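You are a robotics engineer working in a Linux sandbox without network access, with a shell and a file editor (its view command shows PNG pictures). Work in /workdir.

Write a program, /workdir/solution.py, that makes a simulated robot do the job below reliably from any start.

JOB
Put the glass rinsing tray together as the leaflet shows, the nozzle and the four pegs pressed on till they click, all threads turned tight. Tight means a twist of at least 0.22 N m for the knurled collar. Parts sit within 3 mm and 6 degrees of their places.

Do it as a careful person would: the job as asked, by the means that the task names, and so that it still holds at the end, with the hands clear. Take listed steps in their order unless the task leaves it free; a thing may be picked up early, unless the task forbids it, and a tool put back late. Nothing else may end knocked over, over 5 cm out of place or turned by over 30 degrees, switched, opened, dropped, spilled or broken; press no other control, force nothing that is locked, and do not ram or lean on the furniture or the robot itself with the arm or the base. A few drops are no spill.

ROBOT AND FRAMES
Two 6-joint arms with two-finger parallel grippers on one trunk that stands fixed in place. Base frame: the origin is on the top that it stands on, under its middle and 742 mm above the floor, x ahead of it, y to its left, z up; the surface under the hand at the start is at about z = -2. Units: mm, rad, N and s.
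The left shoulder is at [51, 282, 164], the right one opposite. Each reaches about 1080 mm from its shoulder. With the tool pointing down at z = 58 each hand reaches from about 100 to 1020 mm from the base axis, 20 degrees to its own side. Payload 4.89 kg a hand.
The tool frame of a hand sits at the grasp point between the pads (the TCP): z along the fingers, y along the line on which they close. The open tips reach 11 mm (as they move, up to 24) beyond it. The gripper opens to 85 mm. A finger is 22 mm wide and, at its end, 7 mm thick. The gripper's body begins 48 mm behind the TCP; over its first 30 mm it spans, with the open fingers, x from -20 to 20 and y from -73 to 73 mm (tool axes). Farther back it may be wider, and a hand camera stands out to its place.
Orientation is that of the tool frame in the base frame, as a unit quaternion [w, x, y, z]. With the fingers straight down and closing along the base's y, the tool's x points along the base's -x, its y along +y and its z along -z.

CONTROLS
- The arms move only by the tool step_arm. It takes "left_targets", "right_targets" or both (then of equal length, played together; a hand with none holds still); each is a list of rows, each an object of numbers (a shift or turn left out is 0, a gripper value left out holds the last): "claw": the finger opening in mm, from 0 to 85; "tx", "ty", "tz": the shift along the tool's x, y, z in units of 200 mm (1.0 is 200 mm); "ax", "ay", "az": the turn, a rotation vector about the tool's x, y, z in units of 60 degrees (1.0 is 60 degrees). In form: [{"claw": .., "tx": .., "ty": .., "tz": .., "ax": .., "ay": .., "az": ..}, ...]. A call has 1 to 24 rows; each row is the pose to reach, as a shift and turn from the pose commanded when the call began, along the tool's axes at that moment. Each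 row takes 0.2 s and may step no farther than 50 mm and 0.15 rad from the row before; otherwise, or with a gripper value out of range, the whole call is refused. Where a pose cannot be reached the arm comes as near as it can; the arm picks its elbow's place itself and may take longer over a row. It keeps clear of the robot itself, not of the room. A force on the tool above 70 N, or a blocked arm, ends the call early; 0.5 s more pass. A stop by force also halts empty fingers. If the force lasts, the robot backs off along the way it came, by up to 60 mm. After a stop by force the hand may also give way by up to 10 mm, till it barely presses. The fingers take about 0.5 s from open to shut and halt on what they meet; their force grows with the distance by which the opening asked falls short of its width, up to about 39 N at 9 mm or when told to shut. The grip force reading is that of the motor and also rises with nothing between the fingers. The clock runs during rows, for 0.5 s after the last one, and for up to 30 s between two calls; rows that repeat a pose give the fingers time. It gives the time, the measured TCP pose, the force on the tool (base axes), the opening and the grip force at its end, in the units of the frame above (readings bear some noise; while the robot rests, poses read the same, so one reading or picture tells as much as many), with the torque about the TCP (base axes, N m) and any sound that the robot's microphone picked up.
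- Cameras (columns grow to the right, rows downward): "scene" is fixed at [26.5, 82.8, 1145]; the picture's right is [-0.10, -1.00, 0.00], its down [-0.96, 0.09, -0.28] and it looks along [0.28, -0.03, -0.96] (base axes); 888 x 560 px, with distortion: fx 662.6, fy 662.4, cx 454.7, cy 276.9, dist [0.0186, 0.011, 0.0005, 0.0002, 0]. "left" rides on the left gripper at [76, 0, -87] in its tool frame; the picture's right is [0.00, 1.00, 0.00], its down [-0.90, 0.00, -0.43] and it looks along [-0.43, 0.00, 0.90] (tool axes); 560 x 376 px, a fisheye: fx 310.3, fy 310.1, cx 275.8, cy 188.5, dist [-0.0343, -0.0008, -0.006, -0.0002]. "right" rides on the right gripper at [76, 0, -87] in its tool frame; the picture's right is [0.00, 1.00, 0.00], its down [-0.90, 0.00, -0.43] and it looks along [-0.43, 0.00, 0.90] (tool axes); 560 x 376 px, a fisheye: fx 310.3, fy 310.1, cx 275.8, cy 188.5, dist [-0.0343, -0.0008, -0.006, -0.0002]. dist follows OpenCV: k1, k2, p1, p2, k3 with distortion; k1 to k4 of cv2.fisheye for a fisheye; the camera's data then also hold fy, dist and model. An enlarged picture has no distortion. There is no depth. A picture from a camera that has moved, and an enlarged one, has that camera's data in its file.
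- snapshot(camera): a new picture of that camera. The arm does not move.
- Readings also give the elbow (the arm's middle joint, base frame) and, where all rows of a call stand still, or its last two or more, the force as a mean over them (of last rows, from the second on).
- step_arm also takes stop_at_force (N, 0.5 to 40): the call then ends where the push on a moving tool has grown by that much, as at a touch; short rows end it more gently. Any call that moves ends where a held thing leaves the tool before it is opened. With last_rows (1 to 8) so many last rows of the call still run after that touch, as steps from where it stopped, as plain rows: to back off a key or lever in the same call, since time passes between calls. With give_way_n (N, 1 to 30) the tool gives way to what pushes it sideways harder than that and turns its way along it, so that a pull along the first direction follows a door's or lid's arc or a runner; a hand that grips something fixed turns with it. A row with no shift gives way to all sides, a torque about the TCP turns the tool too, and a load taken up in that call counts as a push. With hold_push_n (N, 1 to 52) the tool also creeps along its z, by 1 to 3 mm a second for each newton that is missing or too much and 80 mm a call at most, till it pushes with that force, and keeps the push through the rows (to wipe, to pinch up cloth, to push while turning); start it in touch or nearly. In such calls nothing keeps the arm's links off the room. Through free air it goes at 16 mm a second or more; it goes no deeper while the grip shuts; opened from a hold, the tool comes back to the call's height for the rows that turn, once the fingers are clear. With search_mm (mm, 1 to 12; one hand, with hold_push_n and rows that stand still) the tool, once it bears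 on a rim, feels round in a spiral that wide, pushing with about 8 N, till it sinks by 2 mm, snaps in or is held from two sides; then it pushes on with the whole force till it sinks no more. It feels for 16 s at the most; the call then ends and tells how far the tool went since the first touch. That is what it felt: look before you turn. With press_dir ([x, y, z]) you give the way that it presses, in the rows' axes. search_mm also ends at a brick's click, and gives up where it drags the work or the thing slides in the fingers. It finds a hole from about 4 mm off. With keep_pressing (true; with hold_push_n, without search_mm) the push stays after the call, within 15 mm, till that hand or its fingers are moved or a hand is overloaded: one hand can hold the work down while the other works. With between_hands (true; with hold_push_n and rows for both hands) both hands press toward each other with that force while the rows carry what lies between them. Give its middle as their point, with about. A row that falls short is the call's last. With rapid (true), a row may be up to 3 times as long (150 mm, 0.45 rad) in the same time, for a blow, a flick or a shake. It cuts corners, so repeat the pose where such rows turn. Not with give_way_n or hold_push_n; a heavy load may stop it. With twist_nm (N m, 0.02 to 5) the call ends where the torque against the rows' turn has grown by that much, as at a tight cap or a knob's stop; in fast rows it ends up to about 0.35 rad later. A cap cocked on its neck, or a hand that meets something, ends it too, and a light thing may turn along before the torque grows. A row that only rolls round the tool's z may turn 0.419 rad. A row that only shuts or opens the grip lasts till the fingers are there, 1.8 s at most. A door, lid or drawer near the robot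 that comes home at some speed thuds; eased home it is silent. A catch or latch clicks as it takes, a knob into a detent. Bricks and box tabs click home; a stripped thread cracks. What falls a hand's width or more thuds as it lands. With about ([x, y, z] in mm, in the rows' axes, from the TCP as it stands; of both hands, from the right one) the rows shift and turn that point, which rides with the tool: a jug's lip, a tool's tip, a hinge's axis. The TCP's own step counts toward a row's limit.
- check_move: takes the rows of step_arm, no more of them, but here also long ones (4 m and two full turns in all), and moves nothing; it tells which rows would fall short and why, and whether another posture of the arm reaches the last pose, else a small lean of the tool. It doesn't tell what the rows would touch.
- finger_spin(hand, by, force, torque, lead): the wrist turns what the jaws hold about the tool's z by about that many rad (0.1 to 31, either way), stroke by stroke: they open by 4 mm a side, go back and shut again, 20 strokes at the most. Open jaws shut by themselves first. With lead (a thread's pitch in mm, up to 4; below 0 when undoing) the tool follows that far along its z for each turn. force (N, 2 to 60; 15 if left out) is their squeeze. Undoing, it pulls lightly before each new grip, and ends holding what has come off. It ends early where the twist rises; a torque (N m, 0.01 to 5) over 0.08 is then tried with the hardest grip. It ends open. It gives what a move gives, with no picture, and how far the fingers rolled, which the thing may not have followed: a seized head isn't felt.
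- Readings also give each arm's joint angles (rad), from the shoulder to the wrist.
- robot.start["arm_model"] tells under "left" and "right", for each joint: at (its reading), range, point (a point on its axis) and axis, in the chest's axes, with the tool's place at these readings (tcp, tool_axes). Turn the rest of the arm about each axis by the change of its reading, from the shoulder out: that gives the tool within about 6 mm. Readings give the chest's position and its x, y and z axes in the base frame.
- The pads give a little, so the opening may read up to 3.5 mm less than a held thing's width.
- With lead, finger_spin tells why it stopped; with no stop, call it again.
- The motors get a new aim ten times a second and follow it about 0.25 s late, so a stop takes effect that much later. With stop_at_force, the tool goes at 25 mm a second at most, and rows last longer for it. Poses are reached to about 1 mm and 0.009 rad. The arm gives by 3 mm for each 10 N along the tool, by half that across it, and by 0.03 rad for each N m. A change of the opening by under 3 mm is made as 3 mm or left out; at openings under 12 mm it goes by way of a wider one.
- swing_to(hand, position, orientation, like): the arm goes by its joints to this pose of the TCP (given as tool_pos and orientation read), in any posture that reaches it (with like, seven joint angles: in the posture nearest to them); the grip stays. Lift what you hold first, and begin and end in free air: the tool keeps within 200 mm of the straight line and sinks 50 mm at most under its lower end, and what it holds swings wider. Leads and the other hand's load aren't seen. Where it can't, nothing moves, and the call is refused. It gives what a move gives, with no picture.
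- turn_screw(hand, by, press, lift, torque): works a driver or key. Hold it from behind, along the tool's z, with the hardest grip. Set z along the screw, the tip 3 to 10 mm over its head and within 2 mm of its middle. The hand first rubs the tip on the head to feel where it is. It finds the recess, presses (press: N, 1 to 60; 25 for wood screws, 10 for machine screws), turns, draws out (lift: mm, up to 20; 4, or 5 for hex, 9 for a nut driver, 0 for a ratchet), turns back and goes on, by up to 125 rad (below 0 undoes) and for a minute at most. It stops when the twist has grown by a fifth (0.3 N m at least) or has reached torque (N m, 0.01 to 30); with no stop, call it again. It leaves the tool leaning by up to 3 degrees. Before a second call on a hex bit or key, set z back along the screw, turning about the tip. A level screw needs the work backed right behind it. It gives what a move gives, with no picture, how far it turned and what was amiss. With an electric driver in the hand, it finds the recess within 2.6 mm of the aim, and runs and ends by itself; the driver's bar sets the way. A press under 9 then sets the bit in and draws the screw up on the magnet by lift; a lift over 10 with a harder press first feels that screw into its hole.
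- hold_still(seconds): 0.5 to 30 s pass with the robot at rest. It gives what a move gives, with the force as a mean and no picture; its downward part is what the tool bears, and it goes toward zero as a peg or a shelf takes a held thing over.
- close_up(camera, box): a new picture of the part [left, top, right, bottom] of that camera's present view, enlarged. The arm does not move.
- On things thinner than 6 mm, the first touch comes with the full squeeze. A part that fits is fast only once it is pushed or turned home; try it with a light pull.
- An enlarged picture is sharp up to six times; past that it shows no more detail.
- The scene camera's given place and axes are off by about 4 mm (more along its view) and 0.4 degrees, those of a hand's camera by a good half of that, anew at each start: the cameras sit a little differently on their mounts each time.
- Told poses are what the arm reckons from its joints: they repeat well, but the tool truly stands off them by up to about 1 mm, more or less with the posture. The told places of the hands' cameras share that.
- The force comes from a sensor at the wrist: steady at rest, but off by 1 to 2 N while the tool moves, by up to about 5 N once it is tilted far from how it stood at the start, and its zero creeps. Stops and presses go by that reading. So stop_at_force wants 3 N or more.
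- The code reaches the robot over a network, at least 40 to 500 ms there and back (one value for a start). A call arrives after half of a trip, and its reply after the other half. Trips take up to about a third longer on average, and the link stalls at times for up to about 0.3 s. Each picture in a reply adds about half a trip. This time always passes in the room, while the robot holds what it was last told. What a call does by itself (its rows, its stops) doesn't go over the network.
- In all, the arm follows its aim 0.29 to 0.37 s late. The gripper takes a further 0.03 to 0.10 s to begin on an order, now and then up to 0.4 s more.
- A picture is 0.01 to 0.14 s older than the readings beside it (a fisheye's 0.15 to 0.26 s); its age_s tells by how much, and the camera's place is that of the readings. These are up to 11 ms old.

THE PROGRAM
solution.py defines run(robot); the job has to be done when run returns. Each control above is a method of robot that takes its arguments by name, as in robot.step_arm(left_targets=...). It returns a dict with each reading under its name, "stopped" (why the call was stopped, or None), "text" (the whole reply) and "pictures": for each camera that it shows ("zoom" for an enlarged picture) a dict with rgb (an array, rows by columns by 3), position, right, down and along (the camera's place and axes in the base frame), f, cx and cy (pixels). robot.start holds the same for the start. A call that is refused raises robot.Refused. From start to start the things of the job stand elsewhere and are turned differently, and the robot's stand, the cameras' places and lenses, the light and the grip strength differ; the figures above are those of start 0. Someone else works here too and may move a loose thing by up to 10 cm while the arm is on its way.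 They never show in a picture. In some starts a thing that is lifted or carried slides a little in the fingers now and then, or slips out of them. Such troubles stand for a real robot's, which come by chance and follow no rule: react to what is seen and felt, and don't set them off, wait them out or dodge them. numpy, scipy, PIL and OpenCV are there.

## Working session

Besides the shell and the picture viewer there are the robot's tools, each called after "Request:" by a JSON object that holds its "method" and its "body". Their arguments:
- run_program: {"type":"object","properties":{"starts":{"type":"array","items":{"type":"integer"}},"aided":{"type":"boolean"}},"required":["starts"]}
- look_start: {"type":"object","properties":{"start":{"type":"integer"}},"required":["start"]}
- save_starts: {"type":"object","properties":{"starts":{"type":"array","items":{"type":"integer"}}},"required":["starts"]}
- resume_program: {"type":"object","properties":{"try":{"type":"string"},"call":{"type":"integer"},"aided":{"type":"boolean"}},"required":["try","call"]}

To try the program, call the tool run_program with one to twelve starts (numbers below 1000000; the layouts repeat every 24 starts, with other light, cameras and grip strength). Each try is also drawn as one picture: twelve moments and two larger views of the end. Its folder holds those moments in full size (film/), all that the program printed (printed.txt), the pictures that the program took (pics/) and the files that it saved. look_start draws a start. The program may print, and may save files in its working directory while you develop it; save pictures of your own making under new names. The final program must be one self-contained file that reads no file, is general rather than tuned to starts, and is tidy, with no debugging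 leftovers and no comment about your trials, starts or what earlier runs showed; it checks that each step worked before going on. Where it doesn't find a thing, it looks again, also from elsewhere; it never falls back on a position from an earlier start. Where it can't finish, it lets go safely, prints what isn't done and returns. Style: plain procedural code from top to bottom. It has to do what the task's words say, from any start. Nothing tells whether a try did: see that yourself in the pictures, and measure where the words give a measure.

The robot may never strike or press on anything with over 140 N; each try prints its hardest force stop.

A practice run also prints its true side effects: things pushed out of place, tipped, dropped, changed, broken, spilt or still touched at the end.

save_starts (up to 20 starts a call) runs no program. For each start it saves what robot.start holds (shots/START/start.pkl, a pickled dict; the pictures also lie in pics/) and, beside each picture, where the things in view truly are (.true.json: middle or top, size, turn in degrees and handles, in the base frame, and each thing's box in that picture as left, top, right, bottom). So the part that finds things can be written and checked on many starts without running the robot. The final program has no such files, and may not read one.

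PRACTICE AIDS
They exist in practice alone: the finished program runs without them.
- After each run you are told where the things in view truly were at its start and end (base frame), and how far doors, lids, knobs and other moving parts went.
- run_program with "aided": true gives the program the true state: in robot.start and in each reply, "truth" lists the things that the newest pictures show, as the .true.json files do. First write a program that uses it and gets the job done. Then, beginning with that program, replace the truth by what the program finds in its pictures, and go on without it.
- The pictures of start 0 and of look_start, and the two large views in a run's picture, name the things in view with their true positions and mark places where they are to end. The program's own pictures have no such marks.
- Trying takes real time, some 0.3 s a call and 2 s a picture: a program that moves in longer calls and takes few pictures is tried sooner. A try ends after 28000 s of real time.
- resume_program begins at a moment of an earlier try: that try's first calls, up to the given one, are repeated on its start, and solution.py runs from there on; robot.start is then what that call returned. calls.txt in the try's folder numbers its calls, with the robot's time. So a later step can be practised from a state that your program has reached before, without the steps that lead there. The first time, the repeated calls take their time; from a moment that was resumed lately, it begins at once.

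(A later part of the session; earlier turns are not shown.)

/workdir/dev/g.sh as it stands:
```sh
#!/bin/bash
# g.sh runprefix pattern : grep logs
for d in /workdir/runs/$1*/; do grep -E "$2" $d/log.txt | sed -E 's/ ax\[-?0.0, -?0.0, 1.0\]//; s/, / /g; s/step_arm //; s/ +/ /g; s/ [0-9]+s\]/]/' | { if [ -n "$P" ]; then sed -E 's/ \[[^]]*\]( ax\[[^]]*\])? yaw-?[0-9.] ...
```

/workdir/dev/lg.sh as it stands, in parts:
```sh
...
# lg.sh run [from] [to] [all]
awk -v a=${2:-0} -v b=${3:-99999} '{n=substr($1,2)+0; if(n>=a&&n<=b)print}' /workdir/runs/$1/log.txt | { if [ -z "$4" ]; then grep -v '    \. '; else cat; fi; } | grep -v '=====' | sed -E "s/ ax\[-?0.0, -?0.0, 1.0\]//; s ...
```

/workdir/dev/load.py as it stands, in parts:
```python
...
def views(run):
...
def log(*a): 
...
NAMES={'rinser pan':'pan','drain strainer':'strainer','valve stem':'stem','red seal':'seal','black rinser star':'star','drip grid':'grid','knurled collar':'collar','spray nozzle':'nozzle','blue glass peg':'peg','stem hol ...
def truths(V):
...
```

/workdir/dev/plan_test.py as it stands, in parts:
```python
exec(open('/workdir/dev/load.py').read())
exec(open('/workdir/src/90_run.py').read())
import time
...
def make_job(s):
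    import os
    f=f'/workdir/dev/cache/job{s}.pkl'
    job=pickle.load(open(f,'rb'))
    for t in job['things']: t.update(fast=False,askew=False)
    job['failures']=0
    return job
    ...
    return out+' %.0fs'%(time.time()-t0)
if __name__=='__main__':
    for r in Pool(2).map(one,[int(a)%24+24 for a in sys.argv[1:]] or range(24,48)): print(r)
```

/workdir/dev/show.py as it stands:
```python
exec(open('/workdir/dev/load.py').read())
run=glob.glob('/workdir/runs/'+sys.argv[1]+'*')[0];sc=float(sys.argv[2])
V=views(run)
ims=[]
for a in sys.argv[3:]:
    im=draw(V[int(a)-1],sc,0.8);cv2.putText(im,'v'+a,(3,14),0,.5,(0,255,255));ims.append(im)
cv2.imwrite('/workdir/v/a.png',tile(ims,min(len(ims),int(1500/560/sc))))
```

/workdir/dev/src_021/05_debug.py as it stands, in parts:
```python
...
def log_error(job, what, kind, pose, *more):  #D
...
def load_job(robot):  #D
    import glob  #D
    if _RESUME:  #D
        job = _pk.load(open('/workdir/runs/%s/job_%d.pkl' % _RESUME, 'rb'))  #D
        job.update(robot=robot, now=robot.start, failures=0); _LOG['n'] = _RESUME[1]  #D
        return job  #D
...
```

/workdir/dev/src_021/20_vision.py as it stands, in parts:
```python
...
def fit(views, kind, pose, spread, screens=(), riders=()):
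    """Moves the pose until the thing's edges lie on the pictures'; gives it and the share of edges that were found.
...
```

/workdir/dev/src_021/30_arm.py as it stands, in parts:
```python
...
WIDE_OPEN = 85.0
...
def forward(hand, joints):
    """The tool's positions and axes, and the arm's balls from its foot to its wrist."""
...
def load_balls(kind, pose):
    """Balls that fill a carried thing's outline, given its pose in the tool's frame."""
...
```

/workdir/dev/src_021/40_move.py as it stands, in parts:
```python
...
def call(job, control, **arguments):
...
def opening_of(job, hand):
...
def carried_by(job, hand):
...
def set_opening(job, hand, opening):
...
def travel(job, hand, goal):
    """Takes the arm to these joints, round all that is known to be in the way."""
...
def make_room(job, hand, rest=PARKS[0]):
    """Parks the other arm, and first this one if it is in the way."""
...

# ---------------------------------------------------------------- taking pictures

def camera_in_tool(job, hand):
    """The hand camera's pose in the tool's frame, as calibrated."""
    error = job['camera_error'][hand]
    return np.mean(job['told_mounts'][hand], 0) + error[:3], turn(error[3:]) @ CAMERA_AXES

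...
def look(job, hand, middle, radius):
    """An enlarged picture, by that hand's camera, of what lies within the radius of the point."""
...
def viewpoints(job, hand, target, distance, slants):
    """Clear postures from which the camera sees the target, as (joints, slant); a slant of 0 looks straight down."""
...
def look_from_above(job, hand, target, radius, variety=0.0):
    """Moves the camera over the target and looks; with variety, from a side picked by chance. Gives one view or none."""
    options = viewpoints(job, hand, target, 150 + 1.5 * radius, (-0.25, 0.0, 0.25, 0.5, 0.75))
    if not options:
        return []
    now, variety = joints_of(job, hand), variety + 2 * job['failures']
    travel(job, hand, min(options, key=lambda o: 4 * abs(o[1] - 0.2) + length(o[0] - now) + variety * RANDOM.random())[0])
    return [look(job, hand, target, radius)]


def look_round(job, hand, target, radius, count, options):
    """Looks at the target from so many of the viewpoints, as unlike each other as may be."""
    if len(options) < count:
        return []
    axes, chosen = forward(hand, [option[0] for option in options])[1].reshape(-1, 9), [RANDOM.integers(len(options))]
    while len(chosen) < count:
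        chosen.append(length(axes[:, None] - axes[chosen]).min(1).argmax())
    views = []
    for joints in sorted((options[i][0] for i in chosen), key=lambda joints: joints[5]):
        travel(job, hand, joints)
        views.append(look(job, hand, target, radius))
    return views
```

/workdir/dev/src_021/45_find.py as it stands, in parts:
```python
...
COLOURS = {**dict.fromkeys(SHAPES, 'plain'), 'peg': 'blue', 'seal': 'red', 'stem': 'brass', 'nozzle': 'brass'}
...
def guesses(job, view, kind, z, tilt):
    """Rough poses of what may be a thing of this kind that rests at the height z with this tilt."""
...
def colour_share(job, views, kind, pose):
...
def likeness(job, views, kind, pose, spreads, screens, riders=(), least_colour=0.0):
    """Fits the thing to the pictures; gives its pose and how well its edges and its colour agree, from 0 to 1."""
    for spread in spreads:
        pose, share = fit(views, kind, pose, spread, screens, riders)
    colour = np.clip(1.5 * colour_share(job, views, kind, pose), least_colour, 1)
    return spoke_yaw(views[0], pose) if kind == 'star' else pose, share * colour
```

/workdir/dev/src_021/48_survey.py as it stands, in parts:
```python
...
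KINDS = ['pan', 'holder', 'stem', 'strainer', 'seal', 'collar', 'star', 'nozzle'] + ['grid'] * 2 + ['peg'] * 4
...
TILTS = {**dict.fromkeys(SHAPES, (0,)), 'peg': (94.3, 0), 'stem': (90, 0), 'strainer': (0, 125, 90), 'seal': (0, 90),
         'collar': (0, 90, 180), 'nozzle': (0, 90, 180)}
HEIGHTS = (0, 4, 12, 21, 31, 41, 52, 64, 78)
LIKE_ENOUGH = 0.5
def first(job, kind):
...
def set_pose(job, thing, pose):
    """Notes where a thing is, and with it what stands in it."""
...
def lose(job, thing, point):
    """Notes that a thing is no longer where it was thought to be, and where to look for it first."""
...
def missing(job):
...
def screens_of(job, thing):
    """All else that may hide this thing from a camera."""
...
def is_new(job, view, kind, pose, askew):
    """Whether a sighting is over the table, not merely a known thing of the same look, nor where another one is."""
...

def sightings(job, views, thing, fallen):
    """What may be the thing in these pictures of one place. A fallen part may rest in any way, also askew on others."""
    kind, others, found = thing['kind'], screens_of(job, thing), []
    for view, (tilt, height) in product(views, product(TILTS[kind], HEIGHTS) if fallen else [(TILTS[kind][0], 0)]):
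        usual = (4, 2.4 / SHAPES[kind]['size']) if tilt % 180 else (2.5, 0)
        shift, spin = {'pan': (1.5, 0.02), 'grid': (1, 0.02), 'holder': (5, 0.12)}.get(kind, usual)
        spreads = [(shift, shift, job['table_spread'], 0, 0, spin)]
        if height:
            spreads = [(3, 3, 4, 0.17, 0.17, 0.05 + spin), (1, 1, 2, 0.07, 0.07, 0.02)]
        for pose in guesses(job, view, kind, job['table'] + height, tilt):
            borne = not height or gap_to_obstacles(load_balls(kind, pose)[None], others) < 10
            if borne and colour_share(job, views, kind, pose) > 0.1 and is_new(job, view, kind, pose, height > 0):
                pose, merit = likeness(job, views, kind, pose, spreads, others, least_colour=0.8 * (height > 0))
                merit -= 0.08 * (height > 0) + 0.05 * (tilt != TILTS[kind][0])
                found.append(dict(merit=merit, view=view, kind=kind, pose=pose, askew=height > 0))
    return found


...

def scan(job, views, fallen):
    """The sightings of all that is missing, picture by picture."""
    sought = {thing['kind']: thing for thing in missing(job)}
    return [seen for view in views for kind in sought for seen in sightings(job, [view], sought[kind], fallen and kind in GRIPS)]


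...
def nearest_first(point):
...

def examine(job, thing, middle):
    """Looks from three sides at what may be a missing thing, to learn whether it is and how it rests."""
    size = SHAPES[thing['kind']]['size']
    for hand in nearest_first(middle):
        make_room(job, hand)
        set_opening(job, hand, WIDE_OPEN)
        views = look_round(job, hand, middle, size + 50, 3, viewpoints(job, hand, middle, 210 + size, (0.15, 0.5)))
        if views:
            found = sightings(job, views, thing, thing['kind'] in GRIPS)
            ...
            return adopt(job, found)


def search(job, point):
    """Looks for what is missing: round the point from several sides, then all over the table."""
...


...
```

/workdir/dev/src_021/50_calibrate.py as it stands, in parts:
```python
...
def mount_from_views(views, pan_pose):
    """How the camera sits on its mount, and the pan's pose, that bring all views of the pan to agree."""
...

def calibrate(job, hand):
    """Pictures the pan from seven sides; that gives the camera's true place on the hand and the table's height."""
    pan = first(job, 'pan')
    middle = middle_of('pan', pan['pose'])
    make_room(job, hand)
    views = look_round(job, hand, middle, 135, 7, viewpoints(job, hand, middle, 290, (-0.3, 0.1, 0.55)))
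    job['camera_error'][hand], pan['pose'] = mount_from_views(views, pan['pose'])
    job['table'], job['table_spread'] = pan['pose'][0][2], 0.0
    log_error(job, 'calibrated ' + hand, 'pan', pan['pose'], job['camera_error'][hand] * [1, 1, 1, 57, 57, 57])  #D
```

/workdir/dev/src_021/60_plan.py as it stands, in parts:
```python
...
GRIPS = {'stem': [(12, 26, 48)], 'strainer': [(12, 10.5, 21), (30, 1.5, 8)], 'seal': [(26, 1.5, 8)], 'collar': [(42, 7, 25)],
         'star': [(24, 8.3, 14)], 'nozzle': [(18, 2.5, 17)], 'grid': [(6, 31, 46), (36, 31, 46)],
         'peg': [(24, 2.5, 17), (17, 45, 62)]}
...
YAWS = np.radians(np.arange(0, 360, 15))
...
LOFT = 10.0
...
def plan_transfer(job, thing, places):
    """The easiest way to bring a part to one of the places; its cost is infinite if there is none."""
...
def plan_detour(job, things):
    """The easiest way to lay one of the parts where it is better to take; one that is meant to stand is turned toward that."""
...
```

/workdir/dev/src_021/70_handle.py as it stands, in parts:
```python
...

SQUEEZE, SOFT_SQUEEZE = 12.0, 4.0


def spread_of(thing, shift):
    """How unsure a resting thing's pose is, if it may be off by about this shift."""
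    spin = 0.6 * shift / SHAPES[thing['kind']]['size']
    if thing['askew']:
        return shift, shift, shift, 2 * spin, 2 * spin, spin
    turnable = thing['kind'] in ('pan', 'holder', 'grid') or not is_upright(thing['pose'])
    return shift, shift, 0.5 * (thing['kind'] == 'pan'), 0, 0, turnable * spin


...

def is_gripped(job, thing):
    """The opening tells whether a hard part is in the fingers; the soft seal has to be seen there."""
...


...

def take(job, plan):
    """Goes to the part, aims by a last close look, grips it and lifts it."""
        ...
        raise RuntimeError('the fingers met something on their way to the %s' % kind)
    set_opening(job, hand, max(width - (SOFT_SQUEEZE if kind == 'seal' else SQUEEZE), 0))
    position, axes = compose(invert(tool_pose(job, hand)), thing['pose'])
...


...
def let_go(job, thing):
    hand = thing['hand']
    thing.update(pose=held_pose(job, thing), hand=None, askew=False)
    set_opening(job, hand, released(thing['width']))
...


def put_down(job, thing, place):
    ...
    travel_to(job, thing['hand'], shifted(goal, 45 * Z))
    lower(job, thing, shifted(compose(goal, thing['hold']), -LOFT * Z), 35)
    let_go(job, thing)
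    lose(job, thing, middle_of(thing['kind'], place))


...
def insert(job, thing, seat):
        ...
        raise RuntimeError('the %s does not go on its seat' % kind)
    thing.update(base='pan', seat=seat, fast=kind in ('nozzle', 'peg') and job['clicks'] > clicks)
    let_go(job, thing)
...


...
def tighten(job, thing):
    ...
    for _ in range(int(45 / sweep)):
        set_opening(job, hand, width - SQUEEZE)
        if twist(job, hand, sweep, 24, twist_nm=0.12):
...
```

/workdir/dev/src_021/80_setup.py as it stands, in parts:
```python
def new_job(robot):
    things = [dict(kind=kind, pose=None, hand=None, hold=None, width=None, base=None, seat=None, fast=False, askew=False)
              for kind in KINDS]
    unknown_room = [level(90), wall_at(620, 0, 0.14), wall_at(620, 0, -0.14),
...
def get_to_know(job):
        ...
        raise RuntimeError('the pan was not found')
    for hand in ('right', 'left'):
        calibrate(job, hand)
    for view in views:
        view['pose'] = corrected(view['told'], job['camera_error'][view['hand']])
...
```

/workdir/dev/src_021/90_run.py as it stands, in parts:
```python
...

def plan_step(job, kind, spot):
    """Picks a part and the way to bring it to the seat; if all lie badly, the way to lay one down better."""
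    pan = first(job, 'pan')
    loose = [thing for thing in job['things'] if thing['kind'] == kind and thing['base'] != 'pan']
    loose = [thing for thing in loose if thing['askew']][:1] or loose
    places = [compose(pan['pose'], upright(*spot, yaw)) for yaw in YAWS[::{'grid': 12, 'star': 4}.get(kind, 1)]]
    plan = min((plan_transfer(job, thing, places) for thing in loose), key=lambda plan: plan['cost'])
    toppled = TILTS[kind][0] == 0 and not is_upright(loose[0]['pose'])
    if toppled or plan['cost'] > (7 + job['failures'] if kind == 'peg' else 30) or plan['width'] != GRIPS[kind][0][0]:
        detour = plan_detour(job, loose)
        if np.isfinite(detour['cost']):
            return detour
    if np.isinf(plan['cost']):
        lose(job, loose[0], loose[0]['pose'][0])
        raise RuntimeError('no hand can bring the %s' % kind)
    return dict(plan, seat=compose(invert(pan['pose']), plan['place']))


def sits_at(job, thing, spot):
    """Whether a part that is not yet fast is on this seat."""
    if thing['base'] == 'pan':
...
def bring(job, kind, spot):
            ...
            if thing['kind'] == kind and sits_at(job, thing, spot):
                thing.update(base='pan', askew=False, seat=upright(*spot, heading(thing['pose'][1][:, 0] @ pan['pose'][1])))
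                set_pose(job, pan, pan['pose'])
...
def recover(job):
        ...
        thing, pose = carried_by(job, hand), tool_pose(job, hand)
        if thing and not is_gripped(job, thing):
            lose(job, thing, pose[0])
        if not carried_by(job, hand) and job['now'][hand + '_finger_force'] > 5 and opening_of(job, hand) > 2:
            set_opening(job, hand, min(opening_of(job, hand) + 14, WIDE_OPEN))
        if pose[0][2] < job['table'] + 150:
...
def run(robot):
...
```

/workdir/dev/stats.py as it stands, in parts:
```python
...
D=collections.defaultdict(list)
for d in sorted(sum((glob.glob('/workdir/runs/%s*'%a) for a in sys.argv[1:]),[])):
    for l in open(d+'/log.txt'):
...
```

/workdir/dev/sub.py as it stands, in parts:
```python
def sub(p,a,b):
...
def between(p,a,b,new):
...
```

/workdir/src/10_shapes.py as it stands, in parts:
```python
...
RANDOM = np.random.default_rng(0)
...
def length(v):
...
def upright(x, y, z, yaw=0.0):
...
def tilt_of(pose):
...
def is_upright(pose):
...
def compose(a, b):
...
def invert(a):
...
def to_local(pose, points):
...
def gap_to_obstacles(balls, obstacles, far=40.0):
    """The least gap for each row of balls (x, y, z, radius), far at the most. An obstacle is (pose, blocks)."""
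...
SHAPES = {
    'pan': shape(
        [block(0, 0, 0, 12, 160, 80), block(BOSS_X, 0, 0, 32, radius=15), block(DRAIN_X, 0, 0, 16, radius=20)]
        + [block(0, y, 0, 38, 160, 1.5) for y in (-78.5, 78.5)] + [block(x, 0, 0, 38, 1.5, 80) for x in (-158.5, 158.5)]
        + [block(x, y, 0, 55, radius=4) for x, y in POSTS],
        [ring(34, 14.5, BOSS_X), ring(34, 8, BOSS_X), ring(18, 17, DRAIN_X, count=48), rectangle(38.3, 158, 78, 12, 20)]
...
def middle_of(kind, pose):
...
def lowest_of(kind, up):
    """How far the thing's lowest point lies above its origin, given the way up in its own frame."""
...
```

View /workdir/v/a.png

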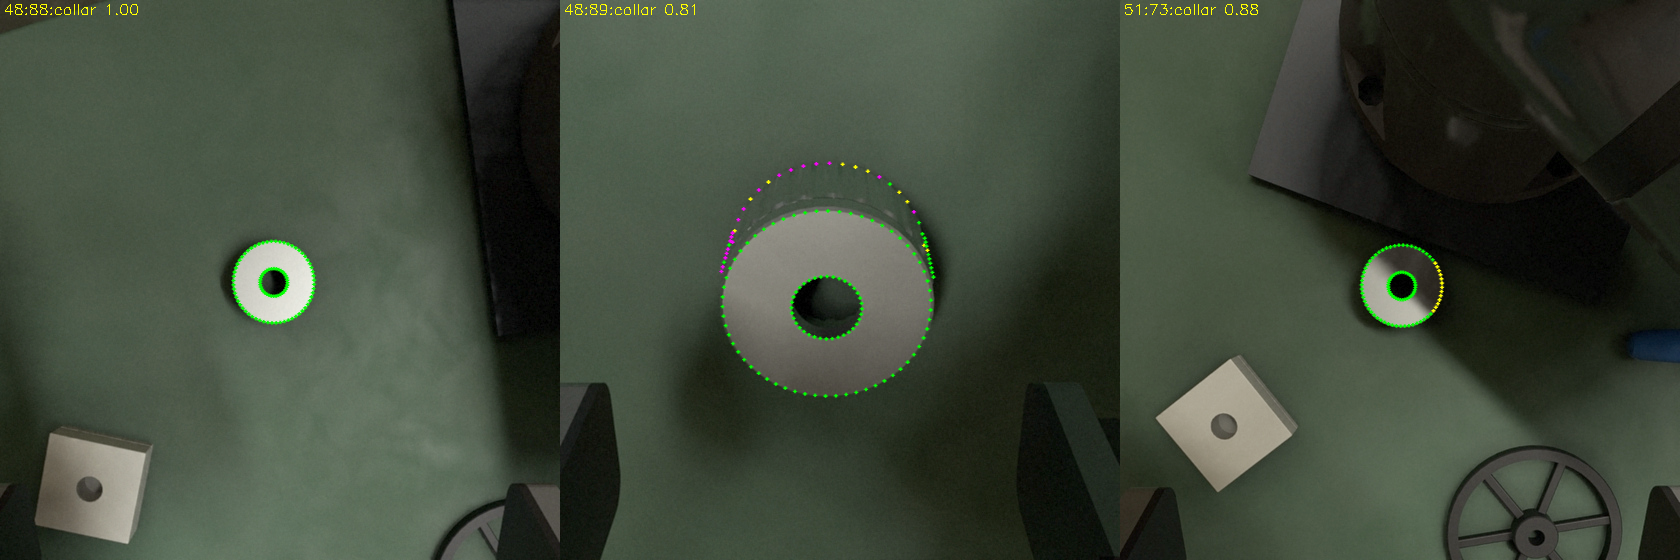

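```bash
cd /workdir && cat > /tmp/e2.py <<'EOF'
exec(open('/workdir/dev/sub.py').read())
sub('45_find.py',"""        pose, share = fit(views, kind, pose, spread, screens, riders)
""","""        pose, share = fit(views, kind, pose, spread, screens, riders)
    if len(views) > 1 and share > 0.25:
        share = np.median([fit([view], kind, pose, (0.5, 0.5, 0.5, 0, 0, 0), screens, riders)[1] for view in views])
""")
between('48_survey.py','def sightings(','def scan(','''def can_rest(job, kind, pose, others):
    """Whether a thing with this pose is borne by the others, without being sunk into them or into the table."""
    gap = gap_to_obstacles(load_balls(kind, pose)[None], others)
    return (gap < 10 and (gap > -5 or tilt_of(pose) < 25)
            and pose[0][2] + lowest_of(kind, pose[1][2]) > job['table'] - 3)


def sightings(job, views, thing, fallen):
    """What may be the thing in these pictures of one place. A fallen part may rest in any way, also askew on others."""
    kind, others, found = thing['kind'], screens_of(job, thing), []
    for view, (tilt, height) in product(views, product(TILTS[kind], HEIGHTS) if fallen else [(TILTS[kind][0], 0)]):
        usual = (4, 2.4 / SHAPES[kind]['size']) if tilt % 180 else (2.5, 0)
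        shift, spin = {'pan': (1.5, 0.02), 'grid': (1, 0.02), 'holder': (5, 0.12)}.get(kind, usual)
        askew, spreads = height > 0, [(shift, shift, job['table_spread'], 0, 0, spin)]
        if askew:
            spreads = [(3, 3, 4, 0.17, 0.17, 0.05 + spin), (1, 1, 2, 0.07, 0.07, 0.02)]
        for pose in guesses(job, view, kind, job['table'] + height, tilt):
            borne = not askew or gap_to_obstacles(load_balls(kind, pose)[None], others) < 10
            if borne and colour_share(job, views, kind, pose) > 0.1 and is_new(job, view, kind, pose, askew):
                pose, merit = likeness(job, views, kind, pose, spreads, others, least_colour=0.8 * askew)
                if not askew or can_rest(job, kind, pose, others):
                    merit -= 0.08 * askew + 0.05 * (tilt != TILTS[kind][0])
                    found.append(dict(merit=merit, view=view, kind=kind, pose=pose, askew=askew))
    return found


def adopt(job, found):
    """Gives each missing thing the best new sighting of its kind."""
    for seen in sorted(found, key=lambda seen: -seen['merit']):
        thing = next((thing for thing in missing(job) if thing['kind'] == seen['kind']), None)
        if thing and seen['merit'] > LIKE_ENOUGH and is_new(job, seen['view'], seen['kind'], seen['pose'], seen['askew']):
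            set_pose(job, thing, seen['pose'])
            log_error(job, 'found', seen['kind'], seen['pose'], seen['merit'], seen['askew'])  #D


''')
EOF
python3 /tmp/e2.py
cat > dev/ex_test.py <<'EOF'
"""Replays the recorded examine looks offline."""
exec(open('/workdir/dev/load.py').read())
import re,time,os
from multiprocessing import Pool
cv2.setNumThreads(1)
def one(run):
    L=open(run+'/log.txt').read().split('\n');V=None;out=[]
    for l in L:
        m=re.match(r'\[(\d+) v(\d+) \d+s\] examined (\w+)',l)
        if not m or (KIND and m[3] not in KIND): continue
        V=V or views(run);n,v,k=int(m[1]),int(m[2]),m[3]
        js=[int(f.split('_')[-1][:-4]) for f in glob.glob(run+'/job_*.pkl')]
        job=pickle.load(open(run+'/job_%d.pkl'%max(j for j in js if j<=n),'rb'))
        W=V[v-3:v];T=[t for t in W[-1]['truth'] or [] if NAMES.get(t['name'])==k]
        allT=truths(V[max(v-8,0):v])
        for t in job['things']: 
            if t['hand']: t.update(hand=None,pose=None,seat=None,base=None)
        mine=[t for t in job['things'] if t['kind']==k and not t['fast']]
        if k in('peg','grid'):
            for t in mine:
                if t['pose'] is not None and not any(length(middle_of(k,t['pose'])-x['centre'])<6 for x in T): t['pose']=None
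        else: mine[0].update(pose=None,seat=None,base=None)
        th=next((t for t in mine if t['pose'] is None),None)
        if th is None: continue
        t0=time.time();S=sightings(job,W,th,True)
        def err(s):
            if not T: return 999,999,0
            t=min(T,key=lambda t:length(middle_of(k,s['pose'])-t['centre']));return length(middle_of(k,s['pose'])-t['centre']),abs(tilt_of(s['pose'])-t['tilt']),t['tilt']
        S.sort(key=lambda s:-s['merit'])
        good=[s for s in S if err(s)[0]<3.5 and err(s)[1]<10];bad=[s for s in S if err(s)[0]>=3.5 or err(s)[1]>=10]
        f=lambda s:'%.2f%s d%.1f a%.0f t%.0f'%(s[0]['merit'],'T' if s[0]['askew'] else 'F',*err(s[0])) if s else '-'
        out.append('%s v%d %s good %s | bad %s %.0fs'%(run.split('/')[-1].replace('start',''),v,k,f(good),f(bad),time.time()-t0))
    return out
KIND=sys.argv[2] if len(sys.argv)>2 else ''
if __name__=='__main__':
    for r in Pool(2).imap(one,sorted(glob.glob('/workdir/runs/%s*'%sys.argv[1]))):
        for l in r: print(l,flush=True)
EOF
OMP_NUM_THREADS=1 timeout 560 python3 dev/ex_test.py 021
```

```text
021_48 v43 stem good 0.63F d0.8 a0 t90 | bad 0.17T d25.8 a5 t90 3s
021_48 v52 stem good 0.74F d0.5 a0 t90 | bad -0.01F d34.7 a90 t90 1s
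021_48 v66 strainer good 0.92F d0.3 a0 t0 | bad 0.38F d2.2 a125 t0 56s
021_48 v85 seal good 0.75T d0.7 a1 t11 | bad 0.54T d6.6 a3 t11 55s
021_48 v94 collar good - | bad 0.10T d222.2 a24 t0 6s
021_48 v120 collar good - | bad 0.24T d552.1 a83 t0 10s
021_51 v43 stem good 0.73F d0.8 a0 t90 | bad 0.12F d31.9 a90 t90 2s
021_51 v57 strainer good 0.97F d0.8 a0 t0 | bad 0.48F d6.9 a125 t0 48s
021_51 v102 collar good - | bad 0.32T d312.7 a86 t0 36s
021_51 v109 collar good - | bad 0.43T d361.7 a88 t0 41s
021_51 v115 collar good - | bad 0.53T d418.7 a95 t0 43s
021_51 v122 collar good - | bad 0.50T d424.4 a99 t0 36s
021_51 v126 collar good - | bad 0.38F d396.1 a90 t0 46s
021_51 v132 collar good - | bad 0.39F d368.0 a90 t0 40s
021_51 v138 collar good - | bad 0.44T d420.5 a3 t0 7s
021_53 v43 stem good 0.70F d0.9 a0 t90 | bad -0.00F d31.0 a90 t90 1s
021_53 v66 seal good 0.90F d0.1 a0 t0 | bad 0.22F d12.2 a90 t0 4s
021_53 v80 collar good 0.87F d0.8 a0 t0 | bad 0.29F d1.5 a180 t0 7s
021_53 v93 star good 0.96F d0.4 a0 t0 | bad 0.01F d88.5 a0 t0 1s
021_53 v107 nozzle good 0.57F d0.3 a1 t89 | bad 0.36F d6.1 a89 t89 6s
021_53 v111 nozzle good 0.54F d0.6 a1 t89 | bad 0.32F d8.2 a89 t89 7s
021_53 v118 nozzle good 0.88F d1.1 a0 t0 | bad 0.57F d1.9 a180 t0 6s
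021_53 v131 grid good 0.99F d0.9 a0 t0 | bad - 2s
021_53 v145 grid good 0.95F d0.5 a0 t0 | bad - 2s
021_53 v159 peg good 0.79F d0.5 a0 t94 | bad 0.19F d26.7 a94 t94 1s
021_53 v173 peg good 0.81F d0.8 a0 t94 | bad 0.17F d27.0 a94 t94 1s
021_53 v187 peg good 0.76F d0.5 a0 t94 | bad 0.27F d35.1 a94 t94 2s
021_53 v201 peg good 0.76F d0.4 a0 t94 | bad 0.43F d8.1 a0 t94 1s
021_53 v208 peg good 0.80F d0.9 a0 t94 | bad 0.19F d26.9 a94 t94 1s
021_54 v45 stem good 0.76F d0.9 a0 t0 | bad 0.09F d36.3 a90 t0 1s
021_61 v67 stem good - | bad 0.24F d475.8 a90 t90 4s
021_61 v70 stem good 0.76F d1.0 a0 t90 | bad 0.26T d7.2 a4 t90 3s
021_61 v119 seal good 0.96F d0.9 a0 t0 | bad 0.29F d11.5 a90 t0 4s
021_61 v139 star good 0.93F d0.4 a0 t0 | bad - 1s
021_61 v153 nozzle good 0.89F d0.7 a0 t0 | bad 0.53F d0.9 a180 t0 7s
021_61 v190 grid good - | bad 0.25F d1.4 a156 t156 1s
021_61 v218 grid good - | bad 0.28F d1.4 a156 t156 2s
021_61 v224 grid good - | bad 0.28F d1.3 a156 t156 3s
021_61 v249 grid good - | bad 0.29F d1.2 a156 t156 2s
021_61 v277 grid good - | bad 0.31F d1.2 a156 t156 2s
021_71 v43 stem good - | bad 0.37F d189.9 a79 t79 5s
021_71 v46 stem good - | bad 0.13F d29.1 a79 t79 2s
021_71 v60 strainer good 0.97F d1.2 a0 t0 | bad 0.45F d4.0 a125 t0 7s
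021_71 v76 seal good 0.68F d0.7 a0 t0 | bad 0.16F d12.8 a90 t0 3s
021_71 v92 collar good 0.85T d1.2 a0 t0 | bad 0.65T d5.8 a3 t0 12s
021_71 v102 star good 0.83T d0.8 a1 t1 | bad 0.40T d6.0 a9 t1 14s
021_71 v111 nozzle good 0.86F d1.1 a0 t0 | bad 0.48F d1.6 a180 t0 6s
021_71 v131 grid good 1.00F d1.5 a0 t0 | bad 0.48F d24.2 a0 t0 3s
021_71 v145 peg good 0.81F d2.2 a0 t94 | bad 0.36T d7.7 a6 t94 6s
021_71 v152 peg good 0.72F d2.5 a0 t94 | bad 0.52T d3.7 a2 t94 7s
021_71 v156 peg good 0.79F d2.2 a0 t94 | bad 0.24T d4.0 a1 t94 5s
021_71 v160 peg good 0.76F d2.7 a0 t94 | bad 0.42T d6.2 a0 t94 6s
021_71 v164 peg good 0.77F d2.5 a0 t94 | bad 0.50T d7.1 a8 t94 8s
021_71 v178 peg good 0.77F d2.1 a0 t94 | bad 0.15F d36.4 a94 t94 1s
021_71 v182 peg good 0.77F d2.1 a0 t94 | bad 0.19F d36.4 a94 t94 1s
021_71 v207 peg good 0.72F d2.1 a0 t94 | bad 0.15F d27.7 a94 t94 1s
021_71 v242 peg good 0.71F d2.1 a0 t94 | bad 0.16F d33.6 a94 t94 1s
021_71 v249 peg good 0.79F d2.7 a0 t94 | bad 0.29F d4.4 a0 t94 1s
021_71 v263 peg good 0.77F d2.0 a0 t94 | bad 0.32F d3.6 a0 t94 1s
```

```bash
cd /workdir && W=200 dev/g.sh 021_start71 'examined stem|found stem|found peg|calibrated|TEST DROP stem' | grep -v 'v22\]' | head -24; OMP_NUM_THREADS=1 python3 dev/show.py 021_start71 0.7 44 45 46
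```

```text
71 [92 v29] calibrated right pan [271.53 -92.96 -4.6] yaw-88.3 [-0.52 0.35 -1.48 -0.23 -0.2 0.15] ERR [-0.5 0.0 -0.1] tilt 0 yaw -88.0
71 [115 v36] calibrated left pan [272.01 -92.72 -3.54] yaw-88.1 [2.19 1.58 -3.32 -0.08 -0.08 0.02] ERR [0.0 0.3 1.0] tilt 0 yaw -88.0
71 [115 v36] found peg [118.82 -580.35 9.7] ax[0.381 0.922 -0.075] yaw-112.4 0.85 F ERR [-313.7 -5.6 2.0] tilt 94 yaw -154.0
71 [115 v36] found peg [353.53 -58.89 9.7] ax[0.966 0.249 -0.075] yaw-165.6 0.79 F ERR [-2.2 -0.1 2.0] tilt 94 yaw 105.0
71 [115 v36] found peg [463.64 -570.43 9.7] ax[-0.492 0.867 -0.075] yaw-60.4 0.75 F ERR [0.2 2.4 2.0] tilt 94 yaw -154.0
71 [115 v36] found peg [559.79 -351.46 9.7] ax[0.566 -0.821 -0.075] yaw124.6 0.67 F ERR [-4.1 1.4 2.0] tilt 94 yaw 35.0
71 [134 v39] TEST DROP stem [354.38 -325.02 53.86] ax[-0.003 -0.002 1.0] yaw48.7
71 [151 v43] examined stem [271.31 -197.89 57.04] [0 F 0.3 30 T 0.23 90 T 0.09 0 T 0.09]
71 [166 v46] examined stem [380.22 -336.41 11.99] [90 T 0.61 0 F 0.13 0 T 0.1 30 T 0.02]
71 [166 v46] found stem [382.98 -372.38 1.81] ax[-0.046 0.982 0.184] yaw76.2 0.61 T ERR [-0.7 0.5 -0.5] tilt 79 yaw -169.0
71 [734 v145] found peg [397.4 -127.69 6.69] ax[-0.216 0.976 -0.027] yaw-65.8 0.79 T ERR [-0.3 -0.0 0.7] tilt 94 yaw -170.0
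71 [772 v152] found peg [350.14 -39.3 6.62] ax[0.987 0.159 -0.038] yaw112.4 0.67 T ERR [-1.8 0.4 0.3] tilt 94 yaw 112.0
71 [792 v156] found peg [350.41 -39.49 7.04] ax[0.985 0.166 -0.04] yaw-104.3 0.64 T ERR [-1.6 0.4 0.6] tilt 94 yaw 112.0
71 [809 v160] found peg [350.86 -39.03 7.81] ax[0.985 0.161 -0.065] yaw113.3 0.7 T ERR [-1.2 0.7 0.5] tilt 94 yaw 112.0
71 [826 v164] found peg [350.21 -39.29 9.7] ax[0.984 0.163 -0.075] yaw-170.6 0.68 F ERR [-1.9 0.5 2.0] tilt 94 yaw 112.0
71 [1003 v207] found peg [460.92 21.31 9.7] ax[-0.858 0.509 -0.075] yaw-30.7 0.64 F ERR [-0.5 0.4 2.0] tilt 94 yaw -124.0
71 [1141 v242] found peg [51.99 -628.46 9.7] ax[0.616 0.784 -0.075] yaw-128.1 0.51 F ERR [-0.1 -0.6 2.0] tilt 94 yaw 129.0
71 [1181 v249] found peg [527.82 -488.65 9.7] ax[-0.502 -0.861 -0.075] yaw59.7 0.56 F ERR [-0.0 1.8 2.0] tilt 94 yaw -42.0
71 [1268 v263] found peg [384.21 147.43 9.7] ax[0.975 0.211 -0.075] yaw-167.8 0.62 F ERR [-0.2 -0.1 2.0] tilt 94 yaw 102.0
```

View /workdir/v/a.png

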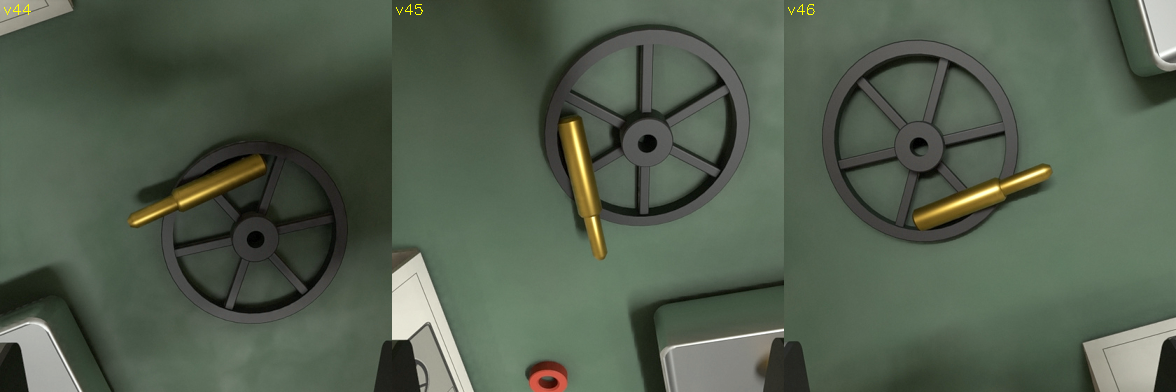

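```bash
cd /workdir && cat > /tmp/e3.py <<'EOF'
exec(open('/workdir/dev/sub.py').read())
between('48_survey.py','def can_rest(','def sightings(','''def can_rest(job, kind, pose, others):
    """Whether the others bear a thing with this pose; a plain one, easily mistaken for their edges, may not be sunk into them."""
    gap = gap_to_obstacles(load_balls(kind, pose)[None], others)
    sunk = gap < -5 and tilt_of(pose) > 25 and COLOURS[kind] == 'plain'
    return gap < 10 and not sunk and pose[0][2] + lowest_of(kind, pose[1][2]) > job['table'] - 3


''')
sub('48_survey.py',"merit -= 0.08 * askew + 0.05 * (tilt != TILTS[kind][0])","merit -= 0.08 * askew + 0.15 * (tilt > 0 and COLOURS[kind] == 'plain')")
between('48_survey.py','def examine(','def search(','''def examine(job, thing, seen):
    """Looks from three sides, as close as may be, at what may be a missing thing, to learn whether it is and how it rests."""
    kind, views = thing['kind'], [seen['view']]
    middle, size = middle_of(kind, seen['pose']), SHAPES[kind]['size']
    for hand in nearest_first(middle):
        make_room(job, hand)
        options = viewpoints(job, hand, middle, 210 + size, (0.15, 0.5))
        for distance in (270, 340, 420):
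            if len(options) < 3:
                options += viewpoints(job, hand, middle, distance + size, SLANTS)
        if options:
            set_opening(job, hand, WIDE_OPEN)
            views = look_round(job, hand, middle, size + 50, 3, options)
            break
    found = sightings(job, views, thing, kind in GRIPS)
    log('examined', kind, middle, len(views), sorted({(round(tilt_of(s['pose']) / 30) * 30, s['askew']): round(s['merit'], 2) for s in sorted(found, key=lambda s: s['merit'])}.items(), key=lambda i: -i[1])[:4])  #D
    adopt(job, found)


''')
sub('48_survey.py',"examine(job, thing, middle)\n","examine(job, thing, seen)\n")
sub('40_move.py',"150 + 1.5 * radius, (-0.25, 0.0, 0.25, 0.5, 0.75))","150 + 1.5 * radius, SLANTS)")
sub('40_move.py',"""taking pictures

""","""taking pictures

SLANTS = (-0.25, 0.0, 0.25, 0.5, 0.75)


""")
between('40_move.py','def look_round(',None,'''def look_round(job, hand, target, radius, count, options):
    """Looks at the target from so many of the viewpoints at the most, as unlike each other as may be."""
    axes, chosen = forward(hand, [option[0] for option in options])[1].reshape(-1, 9), [RANDOM.integers(len(options))]
    while len(chosen) < count:
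        chosen.append(length(axes[:, None] - axes[chosen]).min(1).argmax())
    views = []
    for joints in sorted((options[i][0] for i in set(chosen)), key=lambda joints: joints[5]):
        travel(job, hand, joints)
        views.append(look(job, hand, target, radius))
    return views
''')
between('50_calibrate.py','def calibrate(',None,'''def calibrate(job, hand):
    """Pictures the pan from seven sides to learn the camera's true place on the hand; gives the table's height."""
    pan = first(job, 'pan')
    middle = middle_of('pan', pan['pose'])
    make_room(job, hand)
    options = viewpoints(job, hand, middle, 290, (-0.3, 0.1, 0.55))
    views = look_round(job, hand, middle, 135, 7, options) if options else []
    job['camera_error'][hand], pan['pose'] = mount_from_views(views, pan['pose'])
    log_error(job, 'calibrated ' + hand, 'pan', pan['pose'], job['camera_error'][hand] * [1, 1, 1, 57, 57, 57])  #D
    return pan['pose'][0][2]
''')
sub('80_setup.py',"""    for hand in ('right', 'left'):
        calibrate(job, hand)
""","""    job.update(table=np.mean([calibrate(job, hand) for hand in ('right', 'left')]), table_spread=0.0)
""")
sub('80_setup.py',""", fast=False, askew=False)
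              for kind in KINDS]""",""", fast=False) for kind in KINDS]""")
sub('70_handle.py',"""    if thing['askew']:
        return shift, shift, shift, 2 * spin, 2 * spin, spin
""","")
between('70_handle.py','def is_gripped(','def take(','''def squeezed(kind, width):
    """The opening that is asked for to grip this width; the soft seal is held lightly."""
    return max(width - (4 if kind == 'seal' else 12), 0)


def is_gripped(job, thing):
    return opening_of(job, thing['hand']) > squeezed(thing['kind'], thing['width']) + 1.2


def check_grip(job, thing):
    if abs(opening_of(job, thing['hand']) - thing['width']) > 2.8:
        raise RuntimeError('the %s has slipped' % thing['kind'])


''')
sub('70_handle.py',"""SQUEEZE, SOFT_SQUEEZE = 12.0, 4.0


""","")
sub('70_handle.py',"max(width - (SOFT_SQUEEZE if kind == 'seal' else SQUEEZE), 0))","squeezed(kind, width))")
sub('70_handle.py',"set_opening(job, hand, width - SQUEEZE)","set_opening(job, hand, squeezed('collar', width))")
sub('70_handle.py',"hand=None, askew=False)","hand=None)")
sub('70_handle.py',"""-LOFT * Z), 35)
""","""-LOFT * Z), 35)
    set_opening(job, thing['hand'], min(thing['width'] + 2, WIDE_OPEN))
    call(job, 'hold_still', seconds=1.5)
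""")
sub('90_run.py',"base='pan', askew=False, ","base='pan', ")
between('90_run.py','def plan_step(','def sits_at(','''def plan_step(job, kind, spot):
    """Picks a part, first one that has fallen into the pan, and the way to bring it to the seat or to lay it down better."""
    pan = first(job, 'pan')['pose']
    loose = [thing for thing in job['things'] if thing['kind'] == kind and thing['base'] != 'pan']
    in_pan = [thing for thing in loose if np.all(np.abs(to_local(pan, middle_of(kind, thing['pose']))[:2]) < (160, 80))]
    places = [compose(pan, upright(*spot, yaw)) for yaw in YAWS[::{'grid': 12, 'star': 4}.get(kind, 1)]]
    for things in filter(None, (in_pan[:1], loose)):
        plan = min((plan_transfer(job, thing, places) for thing in things), key=lambda plan: plan['cost'])
        toppled = TILTS[kind][0] == 0 and not is_upright(things[0]['pose'])
        if toppled or plan['cost'] > (7 + job['failures'] if kind == 'peg' else 30) or plan['width'] != GRIPS[kind][0][0]:
            detour = plan_detour(job, things)
            if np.isfinite(detour['cost']):
                return detour
        if np.isfinite(plan['cost']):
            return dict(plan, seat=compose(invert(pan), plan['place']))
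    lose(job, loose[0], loose[0]['pose'][0])
    raise RuntimeError('no hand can bring the %s' % kind)


''')
EOF
python3 /tmp/e3.py; sed -i 's/fast=False,askew=False/fast=False/' dev/plan_test.py
# opening readings when empty after a drop
grep -h -B1 'TROUBLE.*slipped' runs/02*/log.txt | grep ' w ' | sed -E 's/.* w /w /' | tr '\n' ';'; echo; grep -h -B1 'TEST DROP' runs/021*/log.txt | grep -E ' w |TEST' | sed -E 's/.* w /w /; s/.*TEST DROP (\w+).*/\1/' | tr '\n' ' '
```

```text
w 12.7 0.0;w 13.3 0.1;w 30.0 0.0;w 12.0 0.0;
w 0.0 33.9 stem w 0.0 33.8 strainer w 22.5 0.2 seal w 30.4 0.0 collar w 0.0 35.6 stem w 0.0 35.8 strainer w 29.4 0.0 collar w 0.0 32.3 stem w 22.1 0.1 seal w 11.5 0.1 star w 5.2 0.1 nozzle w 0.0 33.3 grid w 0.0 33.7 grid w 11.5 0.0 peg w 11.5 0.0 peg w 11.5 0.0 peg w 11.5 0.0 peg w 7.9 39.2 stem w 22.3 0.1 seal w 0.0 38.7 stem w 11.6 0.0 star w 6.8 0.1 nozzle w 0.0 38.5 grid w 0.0 30.8 stem w 0.0 30.9 strainer w 22.4 0.0 seal w 30.4 0.0 collar w 11.6 0.1 star w 5.6 0.0 nozzle w 0.0 30.9 grid w 11.6 0.1 peg w 11.6 0.1 peg 
```

```bash
cd /workdir && cat runs/01[3-9]*/log.txt runs/02*/log.txt | grep '   \. ' | sed -E 's/.* w //' | awk '{w=$1;f=$2; if(w>2 && f>0.45 && f<12) print int(w), int(f)}' | sort -n | uniq -c | awk '{printf "%s:w%s/f%s  ",$1,$2,$3}'; echo; cat runs/01[3-9]*/log.txt runs/02*/log.txt | grep '   \. ' | sed -E 's/.* w //' | awk '{w=$1;f=$2; if(w>22.5 && w<27 && f>1 && f<19) print w, f}' | sort -n | uniq | awk 'NR<8 || NR%25==0' | tr '\n' ';'
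```

```text
1:w13/f3  1:w13/f4  3:w15/f0  1:w15/f1  1:w15/f2  107:w16/f0  26:w16/f1  3:w16/f2  22:w17/f0  10:w17/f1  4:w17/f2  1:w17/f3  10:w23/f2  28:w23/f3  23:w23/f4  7:w23/f5  13:w23/f6  2:w23/f7  1:w24/f1  1:w24/f2  14:w24/f3  15:w24/f4  8:w24/f5  5:w24/f6  2:w24/f7  2:w24/f8  1:w24/f9  8:w25/f10  4:w25/f11  1:w25/f6  3:w25/f7  4:w25/f8  12:w25/f9  
23.1 14.4;23.1 6.3;23.1 6.5;23.2 5.3;23.2 6.0;23.5 3.2;23.5 3.3;23.6 3.5;23.9 3.6;24.1 4.4;25.2 10.5;25.7 10.3;
```

```bash
cd /workdir && cat > /tmp/s.py <<'EOF'
import glob,re
for r in sorted(glob.glob('/workdir/runs/01[0-9]*/log.txt')+glob.glob('/workdir/runs/020*/log.txt')):
    L=open(r).read().split('\n')
    for i,l in enumerate(L):
        if 'lowered seal' in l:
            j=max([k for k in range(i) if 'confirm seal' in L[k]] or [0])
            W=[tuple(map(float,x.split(' w ')[1].split())) for x in L[j:i] if '   . ' in x and ' w ' in x]
            o=[w for w in W if w[0]>30]
            W=[w for w in W if w[0]<28]
            print(r.split('/')[-2].replace('start',''),' '.join('%.1f/%.1f'%w for w in W[:5]),'| open',' '.join('%.1f'%w[0] for w in o))
EOF
python3 /tmp/s.py | tail -32
```

```text
016_2 23.9/3.6 23.9/3.1 23.9/3.2 23.9/3.2 25.3/6.8 | open 43.9 43.9
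016_5 24.0/3.4 24.0/3.3 24.0/3.5 24.0/4.1 25.3/7.0 | open 44.2 44.2
016_9 23.6/3.8 23.6/3.3 23.6/3.6 23.6/3.5 23.6/3.1 | open 44.5 44.5 84.8 84.8
017_12 24.4/4.4 24.4/3.7 23.9/4.0 23.9/4.0 25.2/10.9 | open 43.9 43.9
017_16 24.0/3.8 24.0/4.5 24.0/4.4 24.0/4.4 24.8/9.2 | open 43.6 43.6
017_5 24.0/3.1 24.0/3.7 24.0/3.7 24.0/4.0 25.0/9.1 | open 44.5 44.5
017_9 23.6/3.4 23.6/3.1 23.6/3.1 23.6/3.7 25.2/9.5 | open 43.9 43.9
018_1 23.9/2.5 23.9/2.4 23.9/2.7 23.9/3.2 24.8/6.3 | open 44.1 44.1
018_12 23.9/4.4 23.9/3.9 23.9/4.4 23.9/4.4 25.5/10.8 | open 44.5 44.5
018_19 24.0/4.0 24.0/3.8 24.0/3.9 24.0/4.0 25.6/9.5 | open 44.8 44.8
018_6 23.9/3.4 23.9/3.8 23.9/3.6 23.9/3.4 25.7/9.6 | open 44.0 43.7
018_9 25.6/0.0 23.6/3.7 23.6/4.0 23.6/3.4 25.2/10.0 | open 44.5 44.5
020_48 23.9/4.4 23.9/3.9 23.9/4.2 23.9/4.6 25.2/8.1 | open 44.7 44.7
020_49 23.6/2.9 23.6/2.5 23.6/2.7 23.6/2.9 24.8/6.9 | open 44.8 44.8
020_50 23.5/3.3 23.5/3.7 23.5/3.3 23.5/3.2 25.2/8.4 | open 44.4 44.4
020_51 23.9/4.4 23.9/4.2 23.9/4.3 23.9/4.4 25.7/9.6 | open 43.7 43.7
020_53 24.0/1.6 23.6/2.6 23.6/2.3 23.6/2.5 24.8/6.6 | open 44.4 44.4
020_54 24.1/4.5 24.1/4.5 24.1/4.4 24.1/4.5 25.6/9.5 | open 44.3 44.3
020_60 24.2/5.3 24.2/5.2 24.2/5.6 24.2/5.3 25.7/10.1 | open 44.5 44.5
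020_61 23.7/6.2 23.7/6.0 23.7/6.1 23.7/6.3 25.6/13.3 | open 44.5 44.5
020_63 24.1/3.7 24.1/3.7 24.1/3.7 24.1/4.2 25.5/14.1 | open 43.5 43.5
020_69 23.5/4.8 23.5/3.8 23.5/4.6 23.5/4.3 25.5/11.2 | open 44.8 44.8
020_71 24.0/5.1 24.0/4.8 24.0/3.9 24.0/4.5 25.6/8.9 | open 44.4 44.4
```

```bash
cd /workdir && cat > /tmp/e4.py <<'EOF'
exec(open('/workdir/dev/sub.py').read())
between('70_handle.py','def squeezed(','def take(','''def is_gripping(job, hand):
    return job['now'][hand + '_finger_force'] > 1 and opening_of(job, hand) > 2


def check_grip(job, thing):
    hand, kind = thing['hand'], thing['kind']
    if not is_gripping(job, hand) or kind != 'seal' and abs(opening_of(job, hand) - thing['width']) > 2.8:
        raise RuntimeError('the %s has slipped' % kind)


''')
sub('70_handle.py',"squeezed(kind, width))","max(width - (SOFT_SQUEEZE if kind == 'seal' else SQUEEZE), 0))")
sub('70_handle.py',"squeezed('collar', width))","width - SQUEEZE)")
sub('70_handle.py',"def spread_of(","SQUEEZE, SOFT_SQUEEZE = 12.0, 4.0\n\n\ndef spread_of(")
sub('90_run.py',"""        if thing and not is_gripped(job, thing):
            lose(job, thing, pose[0])
        if not carried_by(job, hand) and job['now'][hand + '_finger_force'] > 5 and opening_of(job, hand) > 2:
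""","""        if thing and not is_gripping(job, hand):
            lose(job, thing, pose[0])
        elif not thing and is_gripping(job, hand):
""")
EOF
python3 /tmp/e4.py; grep -n askew src/*.py | grep -v 48_survey; python3 dev/build.py final; grep -h -A2 'left the\|leaves the\|slipped out\|no longer h' runs/020*/log.txt | cut -c1-220 | head -12
```

```text
1609 lines
[418 v79 829s]    ! stopped in row 16 (left hand): the held thing left the tool; the commanded pose is now the measured one | 
[418 v79 829s] TROUBLE grid the arm stopped on its way: stopped in row 16 (left hand): the held thing left the tool; the commanded pose is now the measured one
[418 v79 829s] ===== trouble
[419 v79 830s]    . step_arm left 13 {'stop_at_force': 20} [344.3, -106.8, 202.8] F [0.1, -0.5, -0.5] T [0.08, 0.02, 0.02] w 0.0 30.6
--
[440 v85 840s]    ! stopped in row 5 (left hand): the held thing left the tool; the commanded pose is now the measured one | 
[440 v85 840s] lowered grid [-108.99, 0.59, 59.07]
[440 v85 840s] TROUBLE grid the grid is not in the fingers
--
[191 v53 394s]    ! stopped in row 3 (left hand): the held thing left the tool; the commanded pose is now the measured one | 
[192 v53 396s]    . step_arm left 5  [168.9, -107.3, 72.6] F [0.4, 0.1, -0.5] T [-0.03, 0.08, 0.01] w 23.6 2.6
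[195 v54 400s]    . step_arm left 6  [350.2, 24.1, 132.4] F [-0.3, -0.2, -1.5] T [0.02, -0.05, 0.01] w 23.6 2.3
```

```bash
cd /workdir && W=170 dev/lg.sh 020_start53 186 206 a
```

```text
[186 v52] . left 5 [168.6 -108.7 77.6] F [-0.2 0.0 -0.8] w 44.4 0.0
[188 v53] confirm seal [168.81 -108.41 -3.16] yaw0.0 0.82 moved [-0.02 -0.09 0.0] ERR [-0.2 0.6 -0.0] tilt 0 yaw 139.0
[189 v53] . left 1 [168.7 -109.0 67.6] F [-0.7 0.4 -1.2] w 44.4 0.2
[190 v53] . left 10 g8 [168.9 -108.2 22.4] F [-0.5 0.1 -0.3] w 44.4 0.0
[191 v53] . left 3 [169.2 -107.7 22.3] F [-0.1 0.0 -0.4] w 24.0 1.6
[191 v53] ! stopped in row 3 left hand: the held thing left the tool | 
[192 v53] . left 5 [168.9 -107.3 72.6] F [0.4 0.1 -0.5] w 23.6 2.6
[195 v54] . left 6 [350.2 24.1 132.4] F [-0.3 -0.2 -1.5] w 23.6 2.3
[197 v55] confirm pan [257.46 49.1 -3.02] yaw-15.3 0.83 moved [-0.11 0.15 0.06] ERR [-0.5 0.1 0.5] tilt 0 yaw -15.0
[200 v56] . left 1 [350.0 23.7 120.0] F [-0.5 1.2 0.3] w 23.6 2.5
[201 v56] . left 20 g5 [349.8 23.8 80.8] F [0.1 0.3 3.1] w 24.8 6.6
[202 v56] . left 15 g5 [349.7 23.9 74.0] F [0.6 -1.0 -1.1] w 24.8 5.1
[202 v56] ! stopped in row 5 left hand: touch
[202 v56] lowered seal [95.99 -0.13 51.56]
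[203 v56] . left 3 [349.6 23.8 75.3] F [-0.4 -0.2 -1.0] w 38.4 0.0
[204 v56] . left 7 [349.3 24.7 174.4] F [0.1 -0.1 -1.0] w 38.4 0.1
[205 v56] . left 3 [349.3 24.7 174.3] F [0.0 -0.1 -0.9] w 16.3 0.1
[206 v56] . left 2 [349.9 23.2 127.5] F [-0.1 -0.2 -1.2] w 16.3 0.1
```

```bash
cd /workdir && OMP_NUM_THREADS=1 timeout 500 python3 dev/plan_test.py 1 12 13 23 && python3 dev/build.py dev drop=0.7 fails=4
```

```text
1 peg:r0/-50/6 [r0/136/12] peg:r0/-42/4 13s
12 sta:r0/30/7 [l0/45/13*] gri:l0/0/4 [r0/-94/8] peg:r0/-42/3 23s
13 sea:l0/30/6 sta:l3/0/6 [r0/-42/4] peg:l0/-34/5 [r0/-94/7] peg:l0/-42/4 43s
23 peg:r0/-50/6 peg:r0/66/7 [r0/136/11] peg:r0/-42/4 13s
1700 lines
```

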